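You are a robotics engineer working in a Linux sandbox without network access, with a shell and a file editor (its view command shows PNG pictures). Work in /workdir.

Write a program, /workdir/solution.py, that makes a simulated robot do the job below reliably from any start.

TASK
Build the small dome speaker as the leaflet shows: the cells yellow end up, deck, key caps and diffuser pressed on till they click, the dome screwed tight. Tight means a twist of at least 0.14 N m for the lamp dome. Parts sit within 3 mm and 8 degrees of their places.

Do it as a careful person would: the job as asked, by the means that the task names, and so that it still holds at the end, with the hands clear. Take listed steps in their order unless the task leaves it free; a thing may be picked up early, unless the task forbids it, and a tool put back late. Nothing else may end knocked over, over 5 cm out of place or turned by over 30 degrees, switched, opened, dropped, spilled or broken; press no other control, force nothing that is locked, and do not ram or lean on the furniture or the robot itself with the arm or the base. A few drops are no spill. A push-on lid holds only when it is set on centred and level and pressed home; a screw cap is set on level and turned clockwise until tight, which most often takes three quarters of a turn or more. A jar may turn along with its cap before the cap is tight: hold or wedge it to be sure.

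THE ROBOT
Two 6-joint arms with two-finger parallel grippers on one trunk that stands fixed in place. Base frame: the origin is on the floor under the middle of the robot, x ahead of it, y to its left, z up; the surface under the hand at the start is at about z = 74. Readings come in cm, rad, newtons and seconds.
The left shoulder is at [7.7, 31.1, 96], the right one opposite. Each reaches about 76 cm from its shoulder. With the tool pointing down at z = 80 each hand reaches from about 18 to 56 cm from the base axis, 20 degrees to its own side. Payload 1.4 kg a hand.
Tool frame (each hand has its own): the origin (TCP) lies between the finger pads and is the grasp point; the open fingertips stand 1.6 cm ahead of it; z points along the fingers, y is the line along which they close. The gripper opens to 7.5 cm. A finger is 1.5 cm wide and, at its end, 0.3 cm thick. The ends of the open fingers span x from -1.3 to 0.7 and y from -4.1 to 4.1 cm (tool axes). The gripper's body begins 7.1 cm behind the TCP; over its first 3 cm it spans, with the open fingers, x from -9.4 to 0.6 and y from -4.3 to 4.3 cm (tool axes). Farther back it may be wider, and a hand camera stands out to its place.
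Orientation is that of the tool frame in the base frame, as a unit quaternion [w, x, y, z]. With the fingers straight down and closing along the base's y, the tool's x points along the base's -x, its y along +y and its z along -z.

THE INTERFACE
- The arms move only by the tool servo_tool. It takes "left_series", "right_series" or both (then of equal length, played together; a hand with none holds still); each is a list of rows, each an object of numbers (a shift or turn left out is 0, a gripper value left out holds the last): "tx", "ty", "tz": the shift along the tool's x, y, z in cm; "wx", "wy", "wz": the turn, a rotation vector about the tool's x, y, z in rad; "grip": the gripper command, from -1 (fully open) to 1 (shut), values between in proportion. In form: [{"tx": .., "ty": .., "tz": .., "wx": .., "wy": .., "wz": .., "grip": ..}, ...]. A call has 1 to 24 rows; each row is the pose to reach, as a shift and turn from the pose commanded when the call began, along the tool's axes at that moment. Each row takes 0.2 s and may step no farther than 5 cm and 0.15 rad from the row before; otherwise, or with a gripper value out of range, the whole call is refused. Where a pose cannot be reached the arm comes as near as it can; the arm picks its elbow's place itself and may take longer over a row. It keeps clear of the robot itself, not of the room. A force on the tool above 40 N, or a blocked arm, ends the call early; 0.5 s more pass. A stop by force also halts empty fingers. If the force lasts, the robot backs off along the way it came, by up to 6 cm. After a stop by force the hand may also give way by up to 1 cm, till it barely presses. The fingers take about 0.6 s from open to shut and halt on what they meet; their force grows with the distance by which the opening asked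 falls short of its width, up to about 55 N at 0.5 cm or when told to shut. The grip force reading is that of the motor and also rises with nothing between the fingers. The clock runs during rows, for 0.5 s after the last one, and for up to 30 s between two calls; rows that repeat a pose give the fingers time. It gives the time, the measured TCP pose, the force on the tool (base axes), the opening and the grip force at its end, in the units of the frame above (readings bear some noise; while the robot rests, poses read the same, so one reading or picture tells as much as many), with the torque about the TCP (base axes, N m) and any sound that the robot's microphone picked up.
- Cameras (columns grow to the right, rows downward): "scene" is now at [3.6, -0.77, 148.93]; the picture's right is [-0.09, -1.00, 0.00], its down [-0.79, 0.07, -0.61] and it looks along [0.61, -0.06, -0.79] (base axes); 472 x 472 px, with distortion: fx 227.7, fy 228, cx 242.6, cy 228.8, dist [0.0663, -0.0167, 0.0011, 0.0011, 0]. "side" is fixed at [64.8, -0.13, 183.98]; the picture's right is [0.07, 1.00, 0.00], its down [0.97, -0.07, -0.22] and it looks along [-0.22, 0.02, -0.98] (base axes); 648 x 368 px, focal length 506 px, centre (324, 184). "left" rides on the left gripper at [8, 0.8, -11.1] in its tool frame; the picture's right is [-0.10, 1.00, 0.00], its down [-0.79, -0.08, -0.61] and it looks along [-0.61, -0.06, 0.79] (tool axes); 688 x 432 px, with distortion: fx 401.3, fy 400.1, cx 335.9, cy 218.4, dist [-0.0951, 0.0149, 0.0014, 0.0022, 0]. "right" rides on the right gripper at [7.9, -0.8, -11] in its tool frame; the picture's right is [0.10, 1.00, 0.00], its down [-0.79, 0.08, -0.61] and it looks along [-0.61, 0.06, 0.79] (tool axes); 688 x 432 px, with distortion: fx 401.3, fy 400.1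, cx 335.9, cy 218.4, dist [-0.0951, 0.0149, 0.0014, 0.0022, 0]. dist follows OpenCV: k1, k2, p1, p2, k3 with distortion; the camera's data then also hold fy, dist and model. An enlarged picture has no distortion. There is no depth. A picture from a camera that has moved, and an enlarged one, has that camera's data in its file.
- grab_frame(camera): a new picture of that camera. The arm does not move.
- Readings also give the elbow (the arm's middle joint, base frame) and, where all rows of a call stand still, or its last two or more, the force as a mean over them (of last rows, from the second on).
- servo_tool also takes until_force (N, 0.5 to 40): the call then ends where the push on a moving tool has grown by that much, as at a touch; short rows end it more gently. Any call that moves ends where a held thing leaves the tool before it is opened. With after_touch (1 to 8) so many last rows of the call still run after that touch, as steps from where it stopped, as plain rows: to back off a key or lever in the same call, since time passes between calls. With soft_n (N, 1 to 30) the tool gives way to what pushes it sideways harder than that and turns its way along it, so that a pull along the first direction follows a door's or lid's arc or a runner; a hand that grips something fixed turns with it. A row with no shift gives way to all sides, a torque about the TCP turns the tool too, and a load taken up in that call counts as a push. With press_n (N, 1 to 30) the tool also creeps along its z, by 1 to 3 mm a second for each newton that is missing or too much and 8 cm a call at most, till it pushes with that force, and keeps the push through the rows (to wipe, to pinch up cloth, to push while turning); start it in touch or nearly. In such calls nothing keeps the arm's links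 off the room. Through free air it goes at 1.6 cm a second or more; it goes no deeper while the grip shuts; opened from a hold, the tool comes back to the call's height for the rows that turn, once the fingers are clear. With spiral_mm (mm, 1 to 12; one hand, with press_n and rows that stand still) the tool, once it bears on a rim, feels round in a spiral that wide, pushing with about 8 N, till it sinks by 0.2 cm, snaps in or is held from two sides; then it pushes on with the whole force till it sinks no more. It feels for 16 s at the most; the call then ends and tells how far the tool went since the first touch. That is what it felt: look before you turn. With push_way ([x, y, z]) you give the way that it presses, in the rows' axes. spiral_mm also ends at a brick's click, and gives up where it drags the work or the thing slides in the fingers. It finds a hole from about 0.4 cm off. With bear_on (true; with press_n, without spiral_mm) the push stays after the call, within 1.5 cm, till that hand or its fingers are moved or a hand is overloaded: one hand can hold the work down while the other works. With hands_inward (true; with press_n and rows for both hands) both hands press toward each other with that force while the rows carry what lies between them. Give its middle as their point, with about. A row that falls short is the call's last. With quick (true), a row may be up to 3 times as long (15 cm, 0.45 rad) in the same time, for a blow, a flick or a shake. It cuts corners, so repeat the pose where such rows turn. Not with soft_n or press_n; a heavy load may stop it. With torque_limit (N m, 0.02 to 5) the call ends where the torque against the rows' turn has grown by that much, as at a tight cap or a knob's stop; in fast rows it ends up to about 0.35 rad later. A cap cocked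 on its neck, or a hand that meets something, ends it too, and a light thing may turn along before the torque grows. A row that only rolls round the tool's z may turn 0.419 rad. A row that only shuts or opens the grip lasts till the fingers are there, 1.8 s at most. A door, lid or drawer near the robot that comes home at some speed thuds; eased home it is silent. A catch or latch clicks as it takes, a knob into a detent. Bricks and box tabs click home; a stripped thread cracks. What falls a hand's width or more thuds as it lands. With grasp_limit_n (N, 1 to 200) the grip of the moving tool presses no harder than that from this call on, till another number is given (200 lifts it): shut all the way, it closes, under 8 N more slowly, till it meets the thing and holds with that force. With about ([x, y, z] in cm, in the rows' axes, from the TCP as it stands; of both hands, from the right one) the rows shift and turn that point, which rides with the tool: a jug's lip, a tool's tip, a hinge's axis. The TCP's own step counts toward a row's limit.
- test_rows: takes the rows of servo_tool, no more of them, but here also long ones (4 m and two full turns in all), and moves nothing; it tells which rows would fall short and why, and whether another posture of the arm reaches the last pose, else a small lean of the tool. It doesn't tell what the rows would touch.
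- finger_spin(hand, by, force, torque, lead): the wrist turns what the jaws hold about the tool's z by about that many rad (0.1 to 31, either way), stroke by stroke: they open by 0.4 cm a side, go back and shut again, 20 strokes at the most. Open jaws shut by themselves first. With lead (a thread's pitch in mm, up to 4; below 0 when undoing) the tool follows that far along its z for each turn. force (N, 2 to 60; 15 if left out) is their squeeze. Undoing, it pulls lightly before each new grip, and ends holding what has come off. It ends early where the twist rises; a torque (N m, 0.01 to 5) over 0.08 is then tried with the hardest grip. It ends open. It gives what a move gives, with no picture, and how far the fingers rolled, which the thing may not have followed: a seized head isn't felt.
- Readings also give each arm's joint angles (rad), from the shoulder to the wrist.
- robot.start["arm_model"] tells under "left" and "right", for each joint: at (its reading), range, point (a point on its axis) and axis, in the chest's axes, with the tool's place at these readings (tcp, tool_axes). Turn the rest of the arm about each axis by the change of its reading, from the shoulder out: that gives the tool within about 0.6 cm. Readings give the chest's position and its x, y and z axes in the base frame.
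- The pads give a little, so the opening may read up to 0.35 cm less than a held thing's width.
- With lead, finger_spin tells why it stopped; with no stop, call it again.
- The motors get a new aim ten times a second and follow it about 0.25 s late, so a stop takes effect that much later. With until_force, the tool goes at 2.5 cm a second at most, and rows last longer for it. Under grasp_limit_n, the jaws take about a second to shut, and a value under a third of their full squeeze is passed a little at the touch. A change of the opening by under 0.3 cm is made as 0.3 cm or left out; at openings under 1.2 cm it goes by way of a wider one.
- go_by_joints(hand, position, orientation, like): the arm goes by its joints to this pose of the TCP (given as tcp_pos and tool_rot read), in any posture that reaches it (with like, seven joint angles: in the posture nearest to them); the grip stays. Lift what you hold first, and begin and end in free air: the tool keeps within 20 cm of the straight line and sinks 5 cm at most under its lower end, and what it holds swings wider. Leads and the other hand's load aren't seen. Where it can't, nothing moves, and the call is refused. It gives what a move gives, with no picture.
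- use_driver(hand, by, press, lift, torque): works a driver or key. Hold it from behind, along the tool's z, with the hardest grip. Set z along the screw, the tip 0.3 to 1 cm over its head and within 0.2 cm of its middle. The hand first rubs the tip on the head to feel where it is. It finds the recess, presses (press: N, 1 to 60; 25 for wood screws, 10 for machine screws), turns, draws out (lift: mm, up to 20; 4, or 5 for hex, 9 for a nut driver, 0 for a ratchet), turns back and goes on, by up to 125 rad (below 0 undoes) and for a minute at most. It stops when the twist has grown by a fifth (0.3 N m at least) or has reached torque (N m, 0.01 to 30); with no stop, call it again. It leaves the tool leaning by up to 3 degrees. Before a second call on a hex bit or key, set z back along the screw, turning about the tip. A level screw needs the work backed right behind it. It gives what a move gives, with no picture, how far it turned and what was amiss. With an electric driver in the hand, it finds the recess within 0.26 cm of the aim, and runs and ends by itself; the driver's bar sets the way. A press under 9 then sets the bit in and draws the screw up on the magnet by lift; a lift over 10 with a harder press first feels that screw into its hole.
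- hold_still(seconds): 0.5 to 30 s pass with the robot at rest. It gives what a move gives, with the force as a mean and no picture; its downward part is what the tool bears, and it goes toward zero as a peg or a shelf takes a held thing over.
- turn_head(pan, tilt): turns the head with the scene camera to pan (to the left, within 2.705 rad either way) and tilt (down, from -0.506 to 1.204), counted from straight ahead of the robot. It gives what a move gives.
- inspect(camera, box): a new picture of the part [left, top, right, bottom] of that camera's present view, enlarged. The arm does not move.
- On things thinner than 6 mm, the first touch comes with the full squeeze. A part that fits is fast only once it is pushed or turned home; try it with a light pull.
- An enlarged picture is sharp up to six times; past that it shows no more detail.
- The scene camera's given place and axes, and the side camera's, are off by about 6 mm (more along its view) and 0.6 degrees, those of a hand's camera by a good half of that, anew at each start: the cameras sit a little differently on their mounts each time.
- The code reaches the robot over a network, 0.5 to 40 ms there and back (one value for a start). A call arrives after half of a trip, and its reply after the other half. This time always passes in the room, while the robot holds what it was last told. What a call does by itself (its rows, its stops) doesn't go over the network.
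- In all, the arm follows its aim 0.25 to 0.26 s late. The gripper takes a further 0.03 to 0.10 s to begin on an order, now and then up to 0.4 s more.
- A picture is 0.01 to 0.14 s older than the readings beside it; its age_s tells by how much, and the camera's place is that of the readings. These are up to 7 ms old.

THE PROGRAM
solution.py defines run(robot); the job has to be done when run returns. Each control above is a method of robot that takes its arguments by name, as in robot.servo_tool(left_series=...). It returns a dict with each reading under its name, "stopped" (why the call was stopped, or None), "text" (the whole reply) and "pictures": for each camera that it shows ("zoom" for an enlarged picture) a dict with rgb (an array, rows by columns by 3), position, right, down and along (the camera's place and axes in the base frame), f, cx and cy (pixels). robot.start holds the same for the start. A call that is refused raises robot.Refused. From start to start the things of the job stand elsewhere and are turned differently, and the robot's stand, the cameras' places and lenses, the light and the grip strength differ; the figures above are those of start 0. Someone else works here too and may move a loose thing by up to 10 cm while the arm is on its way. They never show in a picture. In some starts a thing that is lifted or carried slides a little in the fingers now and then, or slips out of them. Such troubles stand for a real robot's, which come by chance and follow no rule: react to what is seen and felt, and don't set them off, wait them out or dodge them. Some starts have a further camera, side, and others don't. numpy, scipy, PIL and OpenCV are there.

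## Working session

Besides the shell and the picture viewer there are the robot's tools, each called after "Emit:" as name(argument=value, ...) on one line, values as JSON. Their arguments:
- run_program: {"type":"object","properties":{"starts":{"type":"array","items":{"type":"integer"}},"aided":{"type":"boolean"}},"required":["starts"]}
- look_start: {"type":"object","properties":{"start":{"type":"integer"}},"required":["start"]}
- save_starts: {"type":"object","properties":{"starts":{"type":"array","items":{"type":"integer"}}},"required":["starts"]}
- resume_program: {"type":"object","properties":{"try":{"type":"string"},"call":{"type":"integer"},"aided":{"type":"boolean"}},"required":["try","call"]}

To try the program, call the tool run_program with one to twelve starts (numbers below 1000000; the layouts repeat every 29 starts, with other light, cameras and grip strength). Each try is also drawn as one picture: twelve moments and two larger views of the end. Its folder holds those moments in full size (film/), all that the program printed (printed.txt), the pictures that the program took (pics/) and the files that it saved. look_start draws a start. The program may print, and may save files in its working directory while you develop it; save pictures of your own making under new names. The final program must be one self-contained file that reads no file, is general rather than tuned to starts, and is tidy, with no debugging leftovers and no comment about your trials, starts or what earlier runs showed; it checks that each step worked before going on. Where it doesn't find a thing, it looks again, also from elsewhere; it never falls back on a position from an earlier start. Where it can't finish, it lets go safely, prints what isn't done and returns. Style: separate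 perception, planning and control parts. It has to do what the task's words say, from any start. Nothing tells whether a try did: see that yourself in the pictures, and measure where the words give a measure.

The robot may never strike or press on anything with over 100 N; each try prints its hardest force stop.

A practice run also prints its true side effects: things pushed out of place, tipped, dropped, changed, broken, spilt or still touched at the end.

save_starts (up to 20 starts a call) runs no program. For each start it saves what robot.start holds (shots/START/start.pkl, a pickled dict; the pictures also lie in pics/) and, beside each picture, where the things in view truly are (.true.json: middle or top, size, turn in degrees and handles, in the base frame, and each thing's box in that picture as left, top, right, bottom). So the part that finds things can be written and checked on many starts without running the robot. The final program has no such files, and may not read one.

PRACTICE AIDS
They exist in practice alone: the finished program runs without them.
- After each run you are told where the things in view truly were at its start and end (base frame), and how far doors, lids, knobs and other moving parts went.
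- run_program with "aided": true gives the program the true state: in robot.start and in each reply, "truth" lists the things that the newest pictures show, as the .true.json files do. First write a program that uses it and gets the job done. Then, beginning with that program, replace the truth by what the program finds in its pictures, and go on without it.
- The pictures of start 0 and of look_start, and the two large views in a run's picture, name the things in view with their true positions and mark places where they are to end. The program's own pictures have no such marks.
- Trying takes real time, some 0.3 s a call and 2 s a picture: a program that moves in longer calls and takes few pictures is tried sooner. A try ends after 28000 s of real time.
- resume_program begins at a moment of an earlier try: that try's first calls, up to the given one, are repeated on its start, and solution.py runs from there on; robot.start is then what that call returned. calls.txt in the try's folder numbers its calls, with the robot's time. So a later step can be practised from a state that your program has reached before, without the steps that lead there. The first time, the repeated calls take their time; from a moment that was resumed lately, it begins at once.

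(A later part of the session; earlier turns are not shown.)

```bash
cd /workdir; cat src/10_shape.py src/15_parts.py src/16_specs.py
```

```text
# ======================================================================
# Shapes
# ======================================================================

# Rough looks of the materials (RGB); "any" is a surface of unknown look.
COLOURS = {
    "any": (128, 128, 128), "dark": (42, 43, 47), "black": (25, 26, 26), "slate": (56, 58, 64),
    "white": (150, 148, 142), "steel": (110, 107, 95), "zinc": (75, 72, 61),
    "green": (22, 88, 47), "blue": (38, 58, 100), "yellow": (155, 120, 28),
    "orange": (120, 67, 25), "red": (125, 30, 25), "purple": (68, 54, 98),
    "cyan": (28, 105, 120), "lime": (40, 130, 60), "pink": (125, 45, 100),
    "finger": (45, 43, 42), "ground": (145, 135, 118),
}
COLOUR_ID = {name: index for index, name in enumerate(COLOURS)}
UNKNOWN, GROUND = COLOUR_ID["any"], COLOUR_ID["ground"]


class Shape:
    """A rigid thing made of turned profiles and convex blocks, in its own frame."""

    def __init__(self):
        self.cones = []    # cx, cy, r0, z0, r1, z1, colour, drilled, weight
        self.rings = []    # cx, cy, r, z, outward r, outward z, weight
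        self.blocks = []   # (planes, colour)
        self.lines = []    # (start, end, outward direction, weight)
        self.holes = []    # cx, cy, r
        self.radius = self.height = 0.0

    def turned(self, profile, at=(0, 0), drilled=False, weight=1.0):
        """Adds a body of revolution.

        The profile lists (r, z, colour up to the next point[, weight of the edge]) and
        runs outward along the bottom, up the outside and inward along the top.
        """
        points = np.array([p[:2] for p in profile], float)
        self.radius = max(self.radius, np.hypot(*at) + points[:, 0].max())
        self.height = max(self.height, points[:, 1].max())
        steps = np.diff(points, axis=0)
        normals = unit(np.c_[steps[:, 1], -steps[:, 0]])
        for i in range(len(steps)):
            self.cones.append((*at, *points[i], *points[i + 1], COLOUR_ID[profile[i][2]], drilled, weight))
        for i, (r, z) in enumerate(points):
            outward = unit(normals[max(i - 1, 0)] + normals[min(i, len(steps) - 1)])
            ring_weight = weight * (profile[i][3] if len(profile[i]) > 3 else 1.0)
            if r > 0 and ring_weight > 0:
                self.rings.append((*at, r, z, *outward, ring_weight))
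        return self

    def hole(self, at, radius, bottom, top, colour):
        self.holes.append((*at, radius))
        return self.turned([(radius, top, colour), (radius, bottom, colour, 0.5)], at)

    def block(self, corners, colour, edges=(), weight=1.0):
        corners = np.asarray(corners, float)
        self.radius = max(self.radius, np.hypot(*corners[:, :2].T).max())
        self.height = max(self.height, corners[:, 2].max())
        planes = np.unique(np.round(ConvexHull(corners).equations, 5), axis=0)
        self.blocks.append((planes, COLOUR_ID[colour]))
        for i, j in edges:
            middle = (corners[i] + corners[j]) / 2
            touching = np.abs(planes[:, :3] @ middle + planes[:, 3]) < 1e-3
            if touching.any():
                self.lines.append((corners[i], corners[j], unit(planes[touching, :3].sum(0)), weight))
        return self

    def box(self, at, half, bottom, top, colour, weight=1.0):
        corners = [(at[0] + sx * half[0], at[1] + sy * half[1], z)
                   for z in (top, bottom) for sx, sy in ((1, 1), (-1, 1), (-1, -1), (1, -1))]
        edges = [(i, (i + 1) % 4) for i in range(4)]
        if top - bottom > 0.3:
            edges += [(i, i + 4) for i in range(4)] + [(i + 4, (i + 1) % 4 + 4) for i in range(4)]
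        return self.block(corners, colour, edges, weight)

    def core(self):
        """The turned bodies on the axis alone, which look the same at every heading."""
        core = Shape()
        core.cones, core.rings = ([row for row in rows if row[0] == row[1] == 0] for rows in (self.cones, self.rings))
        core.radius, core.height = self.radius, max(ring[3] for ring in core.rings)
        return core

    def details(self):
        """The same bodies with only those edges that show the heading."""
        details = copy(self)
        details.rings = [ring for ring in self.rings if ring[0] or ring[1]]
        details.cones = [cone if cone[0] or cone[1] else (*cone[:-1], 0.0) for cone in self.cones]
        return details

    def main_colour(self):
        _, _, r0, z0, r1, z1, colours, _, _ = np.array(self.cones, float).T
        return int(np.bincount(colours.astype(int), (r0 + r1) * np.hypot(r1 - r0, z1 - z0))[1:].argmax()) + 1

    def corners(self):
        """Points on the rims of a cylinder around the shape."""
        angles = np.arange(12) * np.pi / 6
        return np.array([(self.radius * np.cos(a), self.radius * np.sin(a), z)
                         for a in angles for z in (0, self.height)])

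    def cast(self, eye, rays):
        """For rays eye + t * ray: the t of the first hit (inf for none) and the colour there."""
        best = np.full(len(rays), np.inf)
        colour = np.full(len(rays), GROUND)
        if self.cones:
            hits, colours = self._cast_cones(eye, rays)
            first = hits.argmin(1)
            best = hits[np.arange(len(rays)), first]
            colour = np.where(np.isfinite(best), colours[first], GROUND)
        for planes, block_colour in self.blocks:
            slope = rays @ planes[:, :3].T
            slope = np.where(np.abs(slope) < 1e-9, 1e-9, slope)
            t = -(planes[:, :3] @ eye + planes[:, 3]) / slope
            enter = np.where(slope < 0, t, -np.inf).max(1)
            leave = np.where(slope > 0, t, np.inf).min(1)
            hit = (enter < leave) & (enter > 0) & (enter < best)
            best = np.where(hit, enter, best)
            colour = np.where(hit, block_colour, colour)
        return best, colour

    def _cast_cones(self, eye, rays):
        cx, cy, r0, z0, r1, z1, colours, drilled, _ = np.array(self.cones, float).T
        dx, dy, dz = (rays[:, i:i + 1] for i in range(3))
        ox, oy, flat = eye[0] - cx, eye[1] - cy, np.abs(z1 - z0) < 1e-6
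        slope = (r1 - r0) / np.where(flat, 1.0, z1 - z0)
        radius = r0 + slope * (eye[2] - z0)
        a = dx * dx + dy * dy - (slope * dz) ** 2
        b = ox * dx + oy * dy - radius * slope * dz
        c = ox * ox + oy * oy - radius * radius
        hits = np.full(a.shape, np.inf)
        with np.errstate(invalid="ignore", divide="ignore"):
            root = np.sqrt(b * b - a * c)
            for sign in (-1, 1):
                t = np.where(flat, (z0 - eye[2]) / dz, (-b + sign * root) / a)
                z, r = eye[2] + t * dz, np.hypot(ox + t * dx, oy + t * dy)
                inside = np.where(flat, (r - r0) * (r - r1) <= 0, (z - z0) * (z - z1) <= 0) & (t > 0)
                for hx, hy, hr in self.holes:
                    inside &= (drilled == 0) | (np.hypot(eye[0] + t * dx - hx, eye[1] + t * dy - hy) > hr)
                hits = np.where(inside & (t < hits), t, hits)
        return hits, colours.astype(int)

    def edges(self, eye, spacing):
        """Samples of all edges and outlines seen from eye, hidden ones included.

        Returns points, directions along the edge, outward directions, weights and edge numbers.
        """
        runs = []
        for cx, cy, r, z, out_r, out_z, weight in self.rings:
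            count = int(np.clip(2 * np.pi * r / spacing, 10, 160))
            angle = np.arange(count) * 2 * np.pi / count
            c, s, one = np.cos(angle), np.sin(angle), np.ones(count)
            runs.append((np.c_[cx + r * c, cy + r * s, z * one], np.c_[-s, c, 0 * one],
                         np.c_[out_r * c, out_r * s, out_z * one], weight * one))
        for start, end, outward, weight in self.lines + self._outlines(eye):
            length = np.linalg.norm(end - start) / spacing
            count = int(np.clip(length, 1, 60))
            share = (np.arange(count)[:, None] + 0.5) / count
            runs.append((start + share * (end - start), np.tile(unit(end - start), (count, 1)),
                         np.tile(outward, (count, 1)), np.full(count, weight * min(1.0, length))))
        numbers = np.concatenate([np.full(len(run[0]), i) for i, run in enumerate(runs)])
        return (*(np.concatenate(column) for column in zip(*runs)), numbers)

    def _outlines(self, eye):
        lines = []
        for cx, cy, r0, z0, r1, z1, _, _, weight in self.cones:
            if z1 - z0 < 0.12 or weight == 0:
                continue
            out_r, out_z = unit((z1 - z0, r0 - r1))
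            cosine = (r0 - out_z * (eye[2] - z0) / out_r) / (np.hypot(eye[0] - cx, eye[1] - cy) + 1e-9)
            if abs(cosine) >= 1:
                continue
            for sign in (-1, 1):
                angle = np.arctan2(eye[1] - cy, eye[0] - cx) + sign * np.arccos(cosine)
                c, s = np.cos(angle), np.sin(angle)
                lines.append((np.array([cx + r0 * c, cy + r0 * s, z0]), np.array([cx + r1 * c, cy + r1 * s, z1]),
                              np.array([out_r * c, out_r * s, out_z]), weight))
        return lines


TABLE, TRAY_FLOOR, TRAY_RIM = 74.0, 0.4, 1.4
POST_X, POST_TOP, SHOULDER = 3.2, 10.5, 5.48
CUP_X, CUP_Y, CUP_TOP, FOOT_FLOOR, FOOT_LEDGE = 1.35, -2.0, 3.22, 1.82, 1.0
STEM_X, STEM_Y, DECK_FLOOR, DECK_SEAT = 1.9, -3.29, 1.0, 9.52


def foot_shape():
    shape = Shape().turned([(0, 0.4, "dark"), (4.68, 0.4, "dark", 0.6), (4.68, FOOT_LEDGE, "dark"),
                            (4.33, FOOT_LEDGE, "dark", 0.5), (4.33, 1.6, "dark"),
                            (4.13, FOOT_FLOOR, "dark"), (0, FOOT_FLOOR, "dark")])
    for side in (-1, 1):
        shape.turned([(0.58, FOOT_FLOOR, "dark"), (0.58, SHOULDER, "dark"), (0.29, SHOULDER, "steel"),
                      (0.29, 10.38, "any"), (0.16, POST_TOP, "any"), (0, POST_TOP, "any")], (side * POST_X, 0))
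        shape.turned([(1.285, FOOT_FLOOR, "white"), (1.285, CUP_TOP, "white"), (1.03, CUP_TOP, "white"),
                      (0.91, 3.1, "any"), (0.91, FOOT_FLOOR, "dark")], (side * CUP_X, CUP_Y))
    return shape


def cell_shape():
    return Shape().turned([(0, 0, "blue"), (0.875, 0, "blue"), (0.875, 2.7, "yellow"), (0.89, 3.35, "yellow"),
                           (0.35, 3.35, "any"), (0.35, 3.45, "any"), (0, 3.45, "any")])


def board_shape():
    shape = Shape().turned([(0, 0, "green"), (4, 0, "green", 0.5), (4, 0.16, "green"), (0, 0.16, "green")],
                           drilled=True)
    for side in (-1, 1):
        shape.hole((side * POST_X, 0), 0.35, 0, 0.16, "green")
    shape.box((0, 0), (0.92, 0.93), 0.16, 1.5, "steel", 0.5)
    for at, half in (((-0.2, -2.56), (0.59, 0.45)), ((-2.24, -1.56), (0.35, 0.25)),
                     ((1.86, -1.56), (0.25, 0.45)), ((0, 2.3), (0.5, 0.3))):
        shape.box(at, half, 0.16, 0.28, "black")
    return shape


def spacer_shape():
    return Shape().turned([(0.34, 0, "orange"), (0.645, 0, "orange"), (0.645, 1.6, "orange"),
                           (0.42, 1.6, "orange"), (0.34, 1.52, "orange"), (0.34, 0, "orange", 0)])


def driver_shape():
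    shape = Shape().turned([(0, 0, "zinc"), (4, 0, "zinc", 0.5), (4, 0.3, "zinc"), (2.5, 0.3, "any"),
                            (1.6, 1.06, "black", 0), (1.69, 1.06, "black"), (1.69, 1.94, "black"),
                            (1.6, 2.0, "black", 0), (0, 2.0, "black")], drilled=True)
    for side in (-1, 1):
        shape.hole((side * POST_X, 0), 0.34, 0, 0.3, "zinc")
    # The strokes of its label, "4 ohm", show its heading better than the holes do.
    for left, right, low, high in ((-0.8, -0.68, -0.27, 0.26), (-1.03, -0.8, -0.18, -0.07), (0.03, 0.16, -0.26, 0.28),
                                   *[(x, x + 0.12, -0.26, 0.13) for x in (0.275, 0.47, 0.69, 0.91)]):
        shape.box(((left + right) / 2, (low + high) / 2), ((right - left) / 2, (high - low) / 2), 2.0, 2.02, "white")
    return shape.turned([(0.21, 2.0, "white", 0), (0.21, 2.02, "white"), (0.09, 2.02, "white", 0.5)], (-0.22, -0.06))


def grille_shape():
    return Shape().turned([(4.4, 0, "slate"), (4.7, 0, "slate"), (4.7, 9, "slate"), (4.4, 9, "slate"),
                           (4.4, 0, "slate", 0)])


def deck_shape():
    top = DECK_FLOOR
    shape = Shape().turned([(0, 0, "dark"), (4.3, 0, "dark", 0.3), (4.3, 0.4, "dark", 0), (4.7, 0.4, "dark"),
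                            (4.7, top, "dark"), (2.45, top, "dark"), (2.45, 2.0, "dark"), (2.35, 2.1, "dark"),
                            (2.1, 2.1, "dark"), (2.1, top, "dark"), (0.29, top, "dark"), (0.29, 1.8, "dark"),
                            (0.22, 1.87, "dark"), (0, 1.87, "dark")], drilled=True)
    for side, colour in ((-1, "red"), (1, "yellow")):
        shape.hole((side * POST_X, 0), 0.34, 0, top, "dark")
        shape.turned([(0.2, top, colour), (0.2, 1.5, colour), (0.14, 1.56, colour), (0, 1.56, colour)],
                     (side * STEM_X, STEM_Y))
    for i, colour in enumerate(("red", "orange", "yellow", "lime", "cyan", "blue", "purple", "pink")):
        at = 1.65 * np.array([np.cos(i * np.pi / 4), np.sin(i * np.pi / 4)])
        shape.box(at, (0.22, 0.22), top, top + 0.06, colour)
    return shape


def cap_shape(colour):
    return Shape().turned([(0, 0, colour), (0.595, 0, colour), (0.595, 1.0, colour), (0.5, 1.1, colour),
                           (0, 1.1, colour)])


def diffuser_shape():
    return Shape().turned([(0, 0, "white"), (1.1, 0, "white"), (1.1, 2.6, "white", 0.2), (0.6, 3.8, "white"),
                           (0, 3.8, "white")])


def dome_shape():
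    crown = [(2.73 * np.cos(a), 3.67 + 2.73 * np.sin(a), "purple", 0) for a in np.linspace(0, np.pi / 2, 9)]
    return Shape().turned([(0, 0, "purple"), (2.78, 0, "purple"), (2.78, 1.2, "purple", 0.3),
                           (2.73, 1.2, "purple", 0)] + crown)


# A finger in the tool's frame, from its tip up: z, x of its slanted edge, and how far its inner
# and outer faces lie beyond the opening. Its straight edge is at x = FINGER_BACK.
FINGER = np.array([(1.55, -0.5, -0.04, 0.26), (-1.1, -2.92, 0.04, 0.72), (-3.5, -5.12, 0.2, 1.72),
                   (-5.0, -7.2, 0.3, 2.7), (-6.9, -9.4, 0.3, 2.9)])
FINGER_BACK, FINGER_TIP, FULL_GAP = 0.6, 1.55, 7.5


def fingers_shape(gap):
    shape = Shape()
    for side in (-1, 1):
        for level in range(len(FINGER) - 1):
            corners = [(x, side * (gap / 2 + y), z) for z, front, inner, outer in FINGER[level:level + 2]
                       for x, y in ((FINGER_BACK, inner), (FINGER_BACK, outer), (front, outer), (front, inner))]
            edges = [(i, i + 4) for i in range(4)] * (level < 2) + [(i, (i + 1) % 4) for i in range(4)] * (level < 1)
            shape.block(corners, "finger", edges)
    return shape


@dataclass
class Design:
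    """What is known of a part beforehand, in its own frame."""

    name: str
    shape: Shape
    solids: list            # x, y, inner radius, outer radius, bottom, top
    width: float            # between the jaws
    grip_height: float      # of the fingertips
    seat: tuple = (0, 0, 0)  # in the foot's frame
    entry: float = 0.0      # how far over its seat it meets what guides it
    keyed: bool = False     # its heading matters
    clicks: bool = False
    proud: float = 0.0      # how far over its seat it rests before it is pressed or screwed home


def designs():
    """The parts in the leaflet's order."""
    board_top = SHOULDER + 0.16
    deck_top = DECK_SEAT + DECK_FLOOR
    foot = [(0, 0, 0, 4.7, 0, FOOT_FLOOR)]
    for side in (-1, 1):
        foot += [(side * POST_X, 0, 0, 0.58, 0, SHOULDER), (side * POST_X, 0, 0, 0.29, 0, POST_TOP),
                 (side * CUP_X, CUP_Y, 0, 1.29, 0, CUP_TOP)]
    deck = [(0, 0, 0, 4.7, 0, DECK_FLOOR), (0, 0, 2.1, 2.45, 0, 2.1), (0, 0, 0, 0.29, 0, 1.87)]
    deck += [(side * STEM_X, STEM_Y, 0, 0.2, 0, 1.56) for side in (-1, 1)]
    return [
        Design("foot", foot_shape(), foot, 0.58, 8.0, keyed=True),
        *[Design("cell", cell_shape(), [(0, 0, 0, 0.88, 0, 3.45)], 1.75, 2.0,
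                 (side * CUP_X, CUP_Y, FOOT_FLOOR), CUP_TOP - FOOT_FLOOR) for side in (-1, 1)],
        Design("board", board_shape(), [(0, 0, 0, 4, 0, 0.2), (0, 0, 0, 0.95, 0, 1.5)], 1.85, 0.5,
               (0, 0, SHOULDER), POST_TOP - SHOULDER, keyed=True),
        *[Design("spacer", spacer_shape(), [(0, 0, 0, 0.645, 0, 1.6)], 1.29, 0.45,
                 (side * POST_X, 0, board_top), POST_TOP - board_top) for side in (-1, 1)],
        Design("driver", driver_shape(), [(0, 0, 0, 4, 0, 0.3), (0, 0, 0, 1.69, 0, 1.95)], 3.38, 1.05,
               (0, 0, board_top + 1.6), POST_TOP - board_top - 1.6, keyed=True),
        Design("grille", grille_shape(), [(0, 0, 4.4, 4.7, 0, 9)], 0.3, 7.3,
               (0, 0, FOOT_LEDGE), FOOT_FLOOR - FOOT_LEDGE),
        Design("deck", deck_shape(), deck, 4.9, 1.25, (0, 0, DECK_SEAT), POST_TOP - DECK_SEAT,
               keyed=True, clicks=True, proud=0.1),
        *[Design(colour + " key cap", cap_shape(colour), [(0, 0, 0, 0.6, 0, 1.1)], 1.19, 0.3,
                 (side * STEM_X, STEM_Y, deck_top), 0.65, clicks=True, proud=0.1)
          for side, colour in ((-1, "red"), (1, "yellow"))],
        Design("diffuser", diffuser_shape(), [(0, 0, 0, 1.1, 0, 3.8)], 2.2, 1.4, (0, 0, deck_top), 0.95,
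               clicks=True, proud=0.15),
        Design("dome", dome_shape(), [(0, 0, 0, 2.78, 0, 5.2), (0, 0, 0, 1.9, 0, 6.4)], 5.46, 1.6,
               (0, 0, deck_top), 1.1, proud=0.6),
    ]
```

```bash
cd /workdir; cat src/20_view.py src/22_fit.py
```

```text
# ======================================================================
# Perception
# ======================================================================

OPPONENTS = np.array([[1 / 3, 1 / 3, 1 / 3], [1.3, -1.3, 0], [0.5, 0.5, -1]], np.float32)


def tone(rgb):
    """Log brightness and two colour contrasts, which shadows hardly change."""
    return np.log(np.asarray(rgb, np.float32) + 10) @ OPPONENTS.T


TONES = tone(list(COLOURS.values()))


class View:
    """One picture with its lens; frame is the camera's pose in the base frame as it is read."""

    def __init__(self, picture):
        self.rgb = picture["rgb"]
        self.height, self.width = self.rgb.shape[:2]
        self.focal = np.array([picture["f"], picture.get("fy", picture["f"])], float)
        self.centre = np.array([picture["cx"], picture["cy"]], float) - 0.5
        self.dist = np.array(picture.get("dist", np.zeros(5)), float)
        axes = np.c_[picture["right"], picture["down"], picture["along"]]
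        self.frame = pose(picture["position"], rot(rotvec(axes)))
        self._blurred = {}

    def project(self, points):
        """Pixels of points given in the camera's frame."""
        points = np.asarray(points, float)
        depth = np.maximum(points[..., 2], 0.1)
        x, y = np.clip(points[..., 0] / depth, -2, 2), np.clip(points[..., 1] / depth, -2, 2)
        k1, k2, p1, p2, k3 = self.dist
        r2 = np.minimum(x * x + y * y, 2.5)
        gain = 1 + r2 * (k1 + r2 * (k2 + r2 * k3))
        bent = np.stack([x * gain + 2 * p1 * x * y + p2 * (r2 + 2 * x * x),
                         y * gain + p1 * (r2 + 2 * y * y) + 2 * p2 * x * y], -1)
        return bent * self.focal + self.centre

    def rays(self, pixels):
        """Directions in the camera's frame, scaled to unit depth."""
        pixels = np.asarray(pixels, float)
        rays = np.ones(pixels.shape[:-1] + (3,))
        rays[..., :2] = (pixels - self.centre) / self.focal
        for _ in range(6 if self.dist.any() else 0):
            rays[..., :2] += (pixels - self.project(rays)) / self.focal
        return rays

    def contains(self, pixels, margin=3):
        return ((pixels >= margin) & (pixels <= np.array([self.width, self.height]) - 1 - margin)).all(-1)

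    def blurred(self, blur):
        if blur not in self._blurred:
            self._blurred[blur] = cv2.GaussianBlur(self.rgb.astype(np.float32), (0, 0), blur)
        return self._blurred[blur]

    def grain(self, blur):
        """The edge strength below which a peak may be mere noise."""
        if ("grain", blur) not in self._blurred:
            steps = np.linalg.norm(np.diff(tone(self.blurred(blur)[::4]), axis=1), axis=-1)
            self._blurred["grain", blur] = 0.03 + 3.5 * np.hypot(blur, 1.0) * float(np.median(steps))
        return self._blurred["grain", blur]

    def sample(self, pixels, blur):
        return self._read(self.blurred(blur), pixels)

    def tones(self, pixels, blur):
        if ("tones", blur) not in self._blurred:
            self._blurred["tones", blur] = tone(self.blurred(blur))
        return self._read(self._blurred["tones", blur], pixels)

    @staticmethod
    def _read(image, pixels):
        flat = pixels.reshape(len(pixels), -1, 2).astype(np.float32)
        values = cv2.remap(image, flat, None, cv2.INTER_LINEAR, borderMode=cv2.BORDER_REPLICATE)
        return values.reshape(pixels.shape[:-1] + (3,))


def cast_scene(bodies, rays):
    """First hits of camera rays among (shape, pose in the camera's frame) pairs."""
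    best, colour = np.full(len(rays), np.inf), np.full(len(rays), GROUND)
    for shape, frame in bodies:
        t, found = shape.cast(inverse(frame)[:3, 3], rays @ frame[:3, :3])
        colour = np.where(t < best, found, colour)
        best = np.minimum(t, best)
    return best, colour


class Outline:
    """The edges of a shape that a view should show, with the contrast expected across each."""

    def __init__(self, view, shape, frame, others=(), spacing=7.0):
        self.view = view
        pixel = max(frame[2, 3], 5.0) / view.focal[0]
        points, along, outward, weights, numbers = shape.edges(inverse(frame)[:3, 3], spacing * pixel)
        bodies = [(shape, frame), *others]
        placed = apply(frame, points)
        keep = (placed[:, 2] > 2) & view.contains(view.project(placed))
        keep[keep] = cast_scene(bodies, apply(frame, points + 0.012 * outward)[keep])[0] > 0.998
        self.points, self.along = points[keep], along[keep]
        self.weights, self.numbers = weights[keep], numbers[keep]
        self.count = len(self.points)
        if not self.count:
            return
        pixels, normals = self.place(frame)
        sides = [cast_scene(bodies, view.rays(pixels + s * 1.5 * normals)) for s in (-1, 1)]
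        (depth_a, colour_a), (depth_b, colour_b) = sides
        contrast = TONES[colour_b] - TONES[colour_a]
        size = np.linalg.norm(contrast, axis=1)
        known = (colour_a != UNKNOWN) & (colour_b != UNKNOWN) & (size > 0.4)
        self.contrast = unit(contrast) * known[:, None]
        step = np.abs(np.minimum(depth_a, 1e3) - np.minimum(depth_b, 1e3)) > 0.25 + 6 * pixel
        self.weights = self.weights * np.where(known, 1.0, np.where(step | (colour_a != colour_b), 0.6, 0.3))

    def place(self, frame):
        """Pixels of the samples and the edge normals there."""
        pixels = self.view.project(apply(frame, self.points))
        tangents = unit(self.view.project(apply(frame, self.points + 0.01 * self.along)) - pixels)
        return pixels, np.c_[tangents[:, 1], -tangents[:, 0]]

    def response(self, gradients):
        """How well tone gradients (samples x ... x 3) match the expected contrasts."""
        contrast = self.contrast.reshape((self.count,) + (1,) * (gradients.ndim - 2) + (3,))
        size = np.linalg.norm(gradients, axis=-1)
        signed = np.maximum((gradients * contrast).sum(-1), 0.25 * size)
        return np.where(contrast.any(-1), signed, size)

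    def profiles(self, frame, reach, blur):
        """Edge strength along each normal, averaged over a short stretch of the edge."""
        pixels, normals = self.place(frame)
        stride = max(1.0, 0.7 * blur)
        count = int(np.ceil(reach / stride)) + 2
        offsets = np.arange(-count, count + 1) * stride
        tangents = np.c_[-normals[:, 1], normals[:, 0]]
        grid = (pixels[:, None, None] + offsets[None, :, None, None] * normals[:, None, None]
                + np.array([-2.0, 0.0, 2.0])[None, None, :, None] * tangents[:, None, None])
        values = self.view.sample(grid, blur).mean(2)
        # The logarithm draws an edge toward its dark side, so the finest search does without it.
        values = tone(values) if reach > 6 else values / (values.mean(1, keepdims=True) + 10) @ OPPONENTS.T
        gradients = (values[:, 2:] - values[:, :-2]) * np.hypot(blur, 1.0) / stride
        return offsets[1:-1], self.response(gradients) * self.view.contains(grid[:, 1:-1, 1], 1)

    def peaks(self, frame, reach, blur, keep):
        """For each sample the offsets of the strongest edges along its normal and a trust in each."""
        offsets, strength = self.profiles(frame, reach, blur)
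        left, middle, right = strength[:, :-2], strength[:, 1:-1], strength[:, 2:]
        heights = middle * ((middle >= left) & (middle > right))
        best = np.argsort(-heights, 1)[:, :keep]
        a, b, c, height = (np.take_along_axis(x, best, 1) for x in (left, middle, right, heights))
        fraction = np.clip(0.5 * (a - c) / np.minimum(a - 2 * b + c, -1e-6), -0.5, 0.5)
        floor = self.view.grain(blur)
        trust = height ** 2 / (height ** 2 + floor ** 2) * (0.5 + 0.5 * height / (height + 0.2))
        return offsets[1:-1][best] + fraction * (offsets[1] - offsets[0]), trust

    def slopes(self, frame):
        """Motion of each sample along its normal per step of the shape along its own axes."""
        pixels, normals = self.place(frame)
        moved = [self.view.project(apply(nudged(frame, 1e-4 * step), self.points)) for step in np.eye(6)]
        return np.stack([((m - pixels) * normals).sum(1) for m in moved], 1) / 1e-4


def descend(outline, frame, prior, reach, blur, steps, widths):
    """Pulls each trial step onto the nearby edges; returns the best step, its score and its information.

    prior is (step to the expected pose, information about it), both along the shape's axes.
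    """
    offsets, trust = outline.peaks(frame, reach, blur, 5 if reach > 6 else 2)
    slopes, (expected, certainty) = outline.slopes(frame), prior
    for width in widths:
        miss = offsets[None] - (steps @ slopes.T)[..., None]
        merit = trust[None] * np.exp(-0.5 * (miss / width) ** 2)
        best = merit.argmax(2)[..., None]
        weights = np.take_along_axis(merit, best, 2)[..., 0] * outline.weights
        miss = np.take_along_axis(miss, best, 2)[..., 0]
        information = (slopes.T[None] * weights[:, None]) @ slopes / max(width, 1.0) ** 2
        pull = (weights * miss) @ slopes / max(width, 1.0) ** 2 + (expected - steps) @ certainty
        steps = steps + np.linalg.solve(information + certainty, pull[..., None])[..., 0]
    stray = steps - expected
    scores = weights.sum(1) - 0.5 * ((stray @ certainty) * stray).sum(1)
    winner = scores.argmax()
    return steps[winner], scores[winner], information[winner]


class Match:
    """A shape laid onto a picture: its pose in the camera's frame and how well it agrees."""

    def __init__(self, view, shape, frame, spread, others=()):
        """Looks for the shape near frame; spread is the covariance of that guess along its own axes."""
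        self.view, self.shape, self.others = view, shape, others
        self.frame, self.score, self.samples, self.information = frame, 0.0, 0.0, np.zeros((6, 6))
        certainty, random = np.linalg.inv(spread), np.random.default_rng(0)
        outline = Outline(view, shape, frame, others)
        if outline.count < 12:
            return
        slopes = outline.slopes(frame)
        doubt = 3 * np.sqrt(np.percentile(((slopes @ spread) * slopes).sum(1), 90))
        if doubt > 24:
            self._slide(spread)
        for reach, blur, trials, widths in ((24, 1.5, 150, (5, 4, 3, 3, 2, 2, 1.5, 1.5)),
                                            (10, 1.2, 60, (3, 2, 2, 1.5, 1.2, 1.2)), (4, 1.0, 1, (1.5, 1, 1, 1))):
            if reach > max(10, 2.4 * doubt):
                continue
            if self.frame is not frame:
                outline = Outline(view, shape, self.frame, others)
            if outline.count < 12:
                return
            slopes = outline.slopes(self.frame)
            scatter = np.linalg.inv(slopes.T @ slopes * 6 / (outline.count * (0.45 * reach) ** 2) + certainty)
            steps = random.normal(size=(trials, 6)) @ np.linalg.cholesky(scatter).T
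            steps[0] = 0
            prior = difference(self.frame, frame), certainty
            step, score, self.information = descend(outline, self.frame, prior, reach, blur, steps, widths)
            self.frame = nudged(self.frame, step)
        self.samples = outline.weights.sum()
        self.score = score / self.samples

    def _slide(self, spread):
        """Moves the shape across the picture to where its edges and colours agree best."""
        middle = np.array([0, 0, self.shape.height / 2])
        here = self.view.project(apply(self.frame, middle))
        slopes = np.array([self.view.project(apply(nudged(self.frame, 1e-4 * step), middle)) - here
                           for step in np.eye(6)]).T / 1e-4
        scatter = slopes @ spread @ slopes.T + 9 * np.eye(2)
        shifts, scores = slide_scores(self.view, self.shape, self.frame, self.others,
                                      min(3.5 * np.sqrt(np.diag(scatter).max()), 260))
        scores -= 0.005 * ((shifts @ np.linalg.inv(scatter)) * shifts).sum(1)
        self.frame = nudged(self.frame, spread @ slopes.T @ np.linalg.solve(scatter, shifts[scores.argmax()]))

    def merit(self):
        return self.score * min(1.0, 0.1 + 1.2 * self.colour_score())

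    def colour_score(self):
        pixels, colours = surface_samples(self.view, self.shape, self.frame, self.others)
        return float(colour_agreement(self.view.tones(pixels, 1.0), colours).mean()) if len(pixels) else 0.5


def surface_samples(view, shape, frame, others, count=40):
    """Pixels that should show the shape, with the colour of each."""
    corners = view.project(apply(frame, shape.corners()))
    grid = np.meshgrid(*np.linspace(corners.min(0), corners.max(0), 18).T)
    pixels = np.stack(grid, -1).reshape(-1, 2)
    pixels = pixels[view.contains(pixels)]
    rays = view.rays(pixels)
    depth, colours = cast_scene([(shape, frame)], rays)
    keep = np.flatnonzero((depth < cast_scene(others, rays)[0]) & (colours != UNKNOWN))
    keep = np.random.default_rng(0).permutation(keep)[:count]
    return pixels[keep], colours[keep]


def colour_agreement(tones, colours):
    """From 0 to 1, for tones (samples x ... x 3) against one colour for each sample."""
    expected = TONES[colours].reshape((len(colours),) + (1,) * (tones.ndim - 2) + (3,))
    vivid = np.linalg.norm(expected[..., 1:], axis=-1)
    hue = expected[..., 1:] / (vivid[..., None] + 1e-6)
    miss = tones - expected
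    fading = (miss[..., 1:] * hue).sum(-1)
    turning = miss[..., 1] * hue[..., 1] - miss[..., 2] * hue[..., 0]
    return np.exp(-0.5 * ((miss[..., 0] / 0.8) ** 2 + (fading / (0.18 + 0.32 * vivid)) ** 2
                          + (turning / (0.17 + 0.08 * vivid)) ** 2))


def slide_scores(view, shape, frame, others, reach):
    """Shifts of the shape's image by up to reach pixels, and how well the picture agrees with each."""
    size = view.focal[0] * shape.radius / max(frame[2, 3], 5.0)
    blur = float(np.clip(np.round(size / 16), 2, 4))
    line = np.arange(-np.ceil(reach / blur), np.ceil(reach / blur) + 1) * blur
    shifts = np.stack(np.meshgrid(line, line), -1).reshape(-1, 2).astype(np.float32)
    scores = np.zeros(len(shifts))
    outline = Outline(view, shape, frame, others, spacing=float(np.clip(size / 4, 4, 24)))
    if outline.count:
        pixels, normals = outline.place(frame)
        across, along = (view.tones((pixels + blur * way)[:, None] + shifts, blur)
                         - view.tones((pixels - blur * way)[:, None] + shifts, blur)
                         for way in (normals, normals[:, ::-1] * (1, -1)))
        strength = np.maximum(outline.response(across) - np.linalg.norm(along, axis=-1), 0)
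        half = np.where(outline.contrast.any(1), 0.2, 0.06)[:, None]
        scores += outline.weights @ (strength / (strength + half)) / outline.weights.sum()
    pixels, colours = surface_samples(view, shape, frame, others)
    if len(pixels):
        scores += 0.5 * colour_agreement(view.tones(pixels[:, None] + shifts, blur), colours).mean(0)
    return shifts, scores


def search_table(views, shape, rests, others):
    """Matches of a shape anywhere on the table, the best first, each with its pose in the base frame.

    views are (view, camera pose) pairs, rests the poses in which the shape may rest on the origin of
    the table top, and others the (shape, pose) pairs of the things that are known to be there.
    """
    seeds = [seed for x in np.arange(24, 72, 9.0) for y in np.arange(-66, 56, 9.0)
             for seed in _seeds(views, shape.core(), rests, np.array([x, y, TABLE]))]
    taken = [(apply(place, (0, 0, other.height / 2))[:2], other.radius) for other, place in others]
    matches = []
    for _, place, view, camera in sorted(seeds, key=lambda seed: -seed[0]):
        middle = apply(place, (0, 0, shape.height / 2))[:2]
        if len(matches) == 7 or any(np.hypot(*(middle - at)) < 0.7 * (radius + shape.radius) for at, radius in taken):
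            continue
        if all(np.linalg.norm((place - other)[:3, 3]) > 0.7 or place[:3, 2] @ other[:3, 2] < 0.95
               for _, other in matches):
            hiding = [(other, inverse(camera) @ other_place) for other, other_place in others]
            spread = variances(0.3, 0.3, 0.3, 0.03, 0.03, 0.1)
            match = match_any_heading(view, shape, inverse(camera) @ place, spread, hiding)
            match.score *= min(1.0, match.samples / (1 + 0.7 * Outline(view, shape, match.frame).weights.sum()))
            matches.append((match, camera @ match.frame))
    return sorted(matches, key=lambda entry: -entry[0].merit())


def offside(view, camera, point):
    """How far from the middle of a picture a point shows; 1 at its border."""
    return np.abs(2 * view.project(apply(inverse(camera), point)) / (view.width, view.height) - 1).max()


def most_central(views, point):
    return min(views, key=lambda entry: offside(*entry[:2], point))


def _seeds(views, shape, rests, spot):
    """The likeliest places of a round shape within a few cm of a spot on the table."""
    view, camera = most_central(views, spot + (0, 0, shape.height / 2))
    square = np.stack(np.meshgrid(*[np.linspace(-5.5, 5.5, 28)] * 2, [min(shape.height, 2) / 2]), -1)
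    pixels = view.project(apply(inverse(camera), spot + square.reshape(1, -1, 3)))
    agreement = colour_agreement(view.tones(pixels, 1.0), np.array([shape.main_colour()]))
    if offside(view, camera, spot) > 1.1 or agreement.max() < 0.6:
        return
    for rest in rests:
        place = shifted(rest, spot)
        frame, middle = inverse(camera) @ place, apply(place, (0, 0, shape.height / 2))
        scale = view.focal[0] / frame[2, 3]
        shifts, scores = slide_scores(view, shape, frame, (), 5.2 * scale)
        for _ in range(2):
            best = shifts[scores.argmax()]
            ray = camera[:3, :3] @ view.rays(view.project(apply(inverse(camera), middle)) + best)
            found = camera[:3, 3] + ray * (middle[2] - camera[2, 3]) / ray[2]
            yield scores.max(), shifted(place, found - middle), view, camera
            scores = scores * (np.linalg.norm(shifts - best, axis=1) > 1.5 * shape.radius * scale)


def match_any_heading(view, shape, frame, spread, others):
    """Matches a shape whose turn about its own axis may be far from that of frame."""
    plain, details = Match(view, shape, frame, spread, others), shape.details()
    if not details.rings:
        return plain
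    core = Match(view, shape.core(), frame, spread, others)
    if core.score < 0.25:
        return plain

    def support(outline, trial):
        if not outline.count:
            return 0.0
        return outline.peaks(trial, 1, 1.2, 1)[1][:, 0] @ outline.weights / (outline.weights.sum() + 10)

    trials = []
    for sector in range(0, 360, 24):
        outline = Outline(view, details, core.frame @ upright(0, 0, 0, sector * DEG), others, spacing=5.0)
        trials += [(support(outline, core.frame @ upright(0, 0, 0, yaw)), yaw)
                   for yaw in (sector + np.arange(-12, 12, 3)) * DEG]
    yaws = []
    for _, yaw in sorted(trials, reverse=True):
        if len(yaws) < 3 and all(abs(wrap(yaw - other)) > 15 * DEG for other in yaws):
            yaws.append(yaw)
    near = variances(0.15, 0.15, 0.15, 0.02, 0.02, 0.04)
    matches = [Match(view, shape, core.frame @ upright(0, 0, 0, yaw), near, others) for yaw in yaws] + [plain]
    return max(matches, key=lambda match: support(Outline(view, details, match.frame, others, 5.0), match.frame))
```

```bash
cd /workdir; cat src/25_world.py
```

```text
class Belief:
    """A Kalman filter over named groups of small errors."""

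    def __init__(self):
        self.mean, self.covariance, self.slots = np.zeros(0), np.zeros((0, 0)), {}

    def __getitem__(self, key):
        return self.mean[self.slots[key]]

    def renew(self, key, covariance, kept=0.0):
        """Keeps a share of what is known of a group of errors and draws the rest anew."""
        if key not in self.slots:
            self.slots[key] = slice(len(self.mean), len(self.mean) + len(covariance))
            self.mean, self.covariance = (np.pad(a, (0, len(covariance))) for a in (self.mean, self.covariance))
        slot = self.slots[key]
        self.mean[slot] *= kept
        self.covariance[slot] *= kept
        self.covariance[:, slot] *= kept
        self.loosen(key, (1 - kept ** 2) * covariance)

    def loosen(self, key, covariance):
        self.covariance[self.slots[key], self.slots[key]] += covariance

    def predict(self, camera, node):
        """The pose of a node in a camera's frame, and its covariance."""
        frame, slopes = self._linearised(camera, node)
        return frame, slopes @ self.covariance @ slopes.T

    def update(self, camera, node, seen, information):
        before = self.mean.copy()
        for _ in range(3):
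            frame, slopes = self._linearised(camera, node)
            miss = difference(frame, seen) + slopes @ (self.mean - before)
            cross = self.covariance @ slopes.T
            gain = cross @ np.linalg.solve(np.eye(6) + information @ slopes @ cross, information)
            self.mean = before + gain @ miss
            if np.abs(miss).max() < 0.02:
                break
        self.covariance -= gain @ cross.T
        self.covariance = (self.covariance + self.covariance.T) / 2

    def _linearised(self, camera, node):
        frame, slopes = inverse(camera.pose()) @ node.pose(), np.zeros((6, len(self.mean)))
        for key in set(camera.keys() + node.keys()):
            for i in range(self.slots[key].start, self.slots[key].stop):
                self.mean[i] += 1e-5
                slopes[:, i] = difference(frame, inverse(camera.pose()) @ node.pose()) / 1e-5
                self.mean[i] -= 1e-5
        return frame, slopes


class Node:
    """Something whose pose hangs on that of a parent (None for the base), with an uncertain error."""

    def __init__(self, belief, parent=None, frame=np.eye(4), spread=np.zeros((6, 6))):
        self.belief = belief
        self.attach(parent, frame, spread)

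    def attach(self, parent, frame, spread):
        self.parent, self.frame = parent, frame
        self.belief.renew(self, spread)

    def local(self):
        return nudged(self.frame, self.belief[self])

    def pose(self):
        return self.parent.pose() @ self.local() if self.parent else self.local()

    def keys(self):
        return [self] + (self.parent.keys() if self.parent else [])


class Hand(Node):
    """What is known of one arm: its readings, and how far its tool truly lies from them."""

    WOBBLE = variances(0.035, 0.035, 0.035, 0.0012, 0.0012, 0.0012)   # what joint offsets don't explain
    PLAY = 0.0021                                                     # of the first joint, either way

    def __init__(self, belief, start, side):
        super().__init__(belief, spread=self.WOBBLE)
        self.side, self.kinematics, self.slack = side, Kinematics(start, side), 0.0
        belief.renew((self, "joints"), variances(0.02, 0.02, 0.02, 0.06, 0.06, 0.06, 0.001))
        self.joints = np.array(start[side + "_joint angles"], float)[Kinematics.JOINTS]
        self.reading = self._tool_reading(start)
        self.take(start)
        self.lens = View(start["pictures"][side])
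        self.camera = Node(belief, self, inverse(self.reading) @ self.lens.frame,
                           variances(0.3, 0.3, 0.3, 0.006, 0.006, 0.006))
        self.fingers = Node(belief, self)

    def _tool_reading(self, reply):
        w, x, y, z = reply[self.side + "_tool_rot"]
        return pose(reply[self.side + "_tcp_pos"], Rotation.from_quat([x, y, z, w]).as_matrix())

    def take(self, reply):
        self.gap, self.gripping = reply[self.side + "_finger_gap"], reply[self.side + "_gripper_force"] > 5
        self.force, self.torque = np.array(reply[self.side + "_ft_force"]), np.array(reply[self.side + "_torque"])
        self.move_to(self._tool_reading(reply), np.array(reply[self.side + "_joint angles"])[Kinematics.JOINTS])

    def move_to(self, reading, guess):
        joints = self.kinematics.solve(reading, guess)
        joints = guess if joints is None else joints
        step = difference(self.reading, reading)
        travel = max(np.linalg.norm(step[:3]) + 15 * np.linalg.norm(step[3:]) - 0.05, 0.0)
        self.belief.renew(self, self.WOBBLE, np.exp(-travel / 12))
        self.slack = float(np.clip(self.slack + (joints[0] - self.joints[0]) / self.PLAY, -1, 1))
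        self.reading, self.joints = reading, joints

    def offsets(self):
        """True joint angles less those that are read."""
        errors = self.belief[self, "joints"]
        return errors[:6] - np.eye(6)[0] * self.slack * (self.PLAY + errors[6])

    def pose(self):
        return nudged(self.kinematics.forward(self.joints + self.offsets())[0], self.belief[self])

    def keys(self):
        return [self, (self, "joints")]

    def joints_for(self, tool, guess=None):
        """The joint readings at which the tool truly has this pose, or None."""
        joints = self.kinematics.solve(nudged(tool, -self.belief[self]), guess)
        return None if joints is None else joints - self.offsets()


class Part(Node):
    """One part. Its parent is the table, a hand or the foot; without one it has not been found."""

    def __init__(self, belief, design):
        super().__init__(belief)
        self.design, self.name, self.shape = design, design.name, design.shape
        self.done = False
        self.false_leads = []       # places where it was taken to be and was not

    def middle(self):
        return apply(self.pose(), (0, 0, self.shape.height / 2))

    def doubt(self, *sigmas):
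        """Allows for the part having shifted along, and turned about, its parent's axes."""
        pivot = np.array([0, 0, 1.0]) if isinstance(self.parent, Hand) else self.local()[:3, 3]
        self.belief.loosen(self, spread_about(self.local(), pivot, sigmas))

    def unsettle(self):
        """Allows for the part having slid in the fingers, on the table or off its seat."""
        if isinstance(self.parent, Hand):
            self.doubt(0.4, 0.05, 0.4, 0.05, 0.15, 0.05)
        elif not isinstance(self.parent, Part):
            self.doubt(0.8, 0.8, 0.1, 0, 0, 0.15)
        elif self.done:
            self.parent.unsettle()
        else:
            self.doubt(0.3, 0.3, 0.8, 0.1, 0.1, 0.1)


class World:
    """The parts and hands as the cameras have seen them."""

    def __init__(self, robot):
        self.robot, self.belief = robot, Belief()
        self.table = Node(self.belief, None, upright(0, 0, TABLE), variances(0, 0, 0.3, 0, 0, 0))
        self.hands = {side: Hand(self.belief, robot.start, side) for side in ("left", "right")}
        self.parts = [Part(self.belief, design) for design in designs()]
        self.foot = self.parts[0]
        self.head, self.head_lens = None, None

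    def take(self, reply):
        for hand in self.hands.values():
            hand.take(reply)

    def known(self, but=()):
        return [part for part in self.parts if part.parent and part not in but]

    def held_by(self, hand):
        return next((part for part in self.parts if part.parent is hand), None)

    def seat(self, part):
        return self.foot.pose() @ pose(part.design.seat)

    def rest(self, part, frame, shift, turn):
        """Takes a part to lie loose at this pose, give or take a shift (cm) and a turn about the vertical."""
        local = inverse(self.table.pose()) @ frame
        part.attach(self.table, local, spread_about(local, local[:3, 3], (shift, shift, 0.15, 0.004, 0.004, turn)))

    def hold(self, part, hand, grip):
        """Takes a part to be clamped by a hand, whose jaws have centred it."""
        local = inverse(hand.pose()) @ part.pose()
        local[1, 3] -= apply(local, apply(grip, (0, 0, 1)))[1]
        part.attach(hand, local, spread_about(local, np.array([0, 0, 1.0]), (0.08, 0.03, 0.08, 0.02, 0.03, 0.03)))

    def settle(self, part, place):
        """Takes a part to have been let go on its seat."""
        local = upright(*part.design.seat, yaw_of(inverse(self.foot.pose()) @ place))
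        part.attach(self.foot, local, variances(0.05, 0.05, 0.3, 0.015, 0.015, 0.02))
        self.foot.doubt(0.1, 0.1, 0, 0, 0, 0.02)

    # ---- searching the table

    def head_views(self):
        """Enlarged pictures of the head camera that cover the table, each with the camera."""
        if self.head is None:
            self.robot.turn_head(pan=-0.1, tilt=1.0)
            self.head_lens = View(self.robot.grab_frame(camera="scene")["pictures"]["scene"])
            self.head = Node(self.belief, None, self.head_lens.frame, variances(0.5, 0.5, 0.7, 0.01, 0.01, 0.01))
        views = []
        for x, y in ((48, 36), (48, 9), (48, -18), (48, -46), (28, 24), (28, -4), (28, -32)):
            spot = apply(inverse(self.head_lens.frame), (x, y, TABLE + 2))
            pixel, half = self.head_lens.project(spot), self.head_lens.focal[0] * 20 / spot[2]
            views.append((self._enlarged("scene", pixel - half, pixel + half), self.head))
        return views

    def is_still_there(self, part, views):
        view, camera = most_central([(view, camera.pose(), camera) for view, camera in views], part.middle())[::2]
        return bool(self.sight(camera, view, part))

    def find(self, part, views):
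        """Searches the table for a part in some (view, camera) pairs; tells whether it was found."""
        part.parent = None
        others = [(other.shape, other.pose()) for other in self.known()]
        matches = search_table([(view, camera.pose()) for view, camera in views], part.shape,
                               [upright(0, 0, TRAY_FLOOR / 2)], others)

        def promise(entry):
            refuted = sum(np.hypot(*(entry[1][:2, 3] - lead[:2])) < 2.5 for lead in part.false_leads)
            return entry[0].merit() * 0.7 ** refuted * (entry[1][0, 3] < 69)

        best = max(matches, key=promise, default=None)
        if best is None or promise(best) < 0.22:
            return False
        match, place = best
        self.rest(part, upright(*place[:2, 3], TABLE + TRAY_FLOOR / 2, yaw_of(place)), 2.0, 0.2)
        self._accept(dict(views)[match.view], part, match)
        return True

    # ---- looking at what is known

    def _enlarged(self, camera, low, high):
        box = [round(float(value), 1) for value in (*low, *high)]
        return View(self.robot.inspect(camera=camera, box=box)["pictures"]["zoom"])

    def picture(self, hand, points, margin):
        """A picture of a hand's camera, enlarged to hold these points with a margin (cm) around them."""
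        seen = apply(inverse(hand.camera.pose()), points)
        pixels, scale = hand.lens.project(seen), hand.lens.focal[0] / max(np.median(seen[:, 2]), 8)
        size = np.array([hand.lens.width, hand.lens.height], float)
        low, high = np.clip(pixels.min(0) - margin * scale, 0, size), np.clip(pixels.max(0) + margin * scale, 0, size)
        half = size / 2 * min(1.0, max(((high - low) / size).max(), scale / 70, 1 / 6))
        middle = np.clip((low + high) / 2, half, size - half)
        view = self._enlarged(hand.side, middle - half, middle + half)
        hand.move_to(view.frame @ inverse(hand.camera.frame), hand.joints)
        return view

    def picture_of(self, hand, parts):
        doubt = max(np.trace(self.belief.predict(hand.camera, part)[1][:3, :3]) for part in parts) ** 0.5
        points = np.concatenate([apply(part.pose(), part.shape.corners()) for part in parts])
        return self.picture(hand, points, 0.6 + 2 * doubt)

    def sight(self, camera, view, part, matcher=Match):
        """Looks for a part where a picture should show it, then around there, and learns from it.

        Tells whether it was seen; None means that it is hidden in this picture.
        """
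        scenery, trusted = self._scenery(camera, part), self.belief.covariance.copy()
        for least_score, least_merit, least_samples in ((0.3, 0.18, 10), (0.4, 0.28, 25)):
            frame, spread = self.belief.predict(camera, part)
            match = matcher(view, part.shape, frame, 2 * spread + variances(0.08, 0.08, 0.08, 0.012, 0.012, 0.02), scenery)
            if match.samples < least_samples:
                break
            if match.score > least_score and match.merit() > least_merit:
                turn = yaw_of(inverse(frame) @ match.frame)
                if matcher is not Match and abs(turn) > 0.1:
                    self.rest(part, part.pose() @ upright(0, 0, 0, turn), 1.0, 0.2)
                if self._accept(camera, part, match):
                    return True
            part.unsettle()
        hidden = np.array_equal(trusted, self.belief.covariance)
        self.belief.covariance = trusted
        return None if hidden else False

    def look(self, hand, part, matcher=Match):
        return self.sight(hand.camera, self.picture_of(hand, [part]), part, matcher)

    def look_at_fingers(self, hand):
        """Learns where the camera sits on the hand."""
        tips = [(x, y * (hand.gap / 2 + 1), z) for z, x, _, _ in FINGER[:2] for y in (-1, 1)]
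        return self.sight_fingers(hand.camera, self.picture(hand, apply(hand.pose(), tips), 1.5), hand)

    def sight_fingers(self, camera, view, hand):
        frame, spread = self.belief.predict(camera, hand.fingers)
        others = [(part.shape, inverse(camera.pose()) @ part.pose()) for part in self.known()
                  if np.linalg.norm(part.middle() - hand.pose()[:3, 3]) < 14]
        match = Match(view, fingers_shape(hand.gap), frame, 2 * spread + variances(*[0.03] * 3, *[0.002] * 3), others)
        return match.score > 0.3 and self._accept(camera, hand.fingers, match)

    def _scenery(self, camera, part):
        """What else may show in a picture of a part, in the camera's frame."""
        back, here = inverse(camera.pose()), part.middle()
        bodies = [(fingers_shape(hand.gap), back @ hand.pose()) for hand in self.hands.values()
                  if np.linalg.norm(hand.pose()[:3, 3] - here) < 16 or hand is camera.parent]
        return bodies + [(other.shape, back @ other.pose()) for other in self.known(but=[part])
                         if np.linalg.norm(other.middle() - here) < 9 + other.shape.radius + part.shape.radius]

    def _accept(self, camera, node, match):
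        """Learns from a match, unless it goes against what is known."""
        ray, size = inverse(match.frame)[:3, 3], match.shape.radius
        noise = variances(0.012, 0.012, 0.012, *[0.002 + 0.012 / size] * 3)
        noise[:3, :3] += np.outer(ray, ray) * (0.002 + 0.008 / size) ** 2
        information = 0.3 * match.information
        information = np.linalg.solve(np.eye(6) + information @ noise, information)
        frame, spread = self.belief.predict(camera, node)
        miss = difference(frame, match.frame)
        surprise = miss @ np.linalg.solve(np.eye(6) + information @ spread, information) @ miss
        match.surprise = surprise
        if surprise < 35:
            self.belief.update(camera, node, match.frame, information)
        return surprise < 35
```

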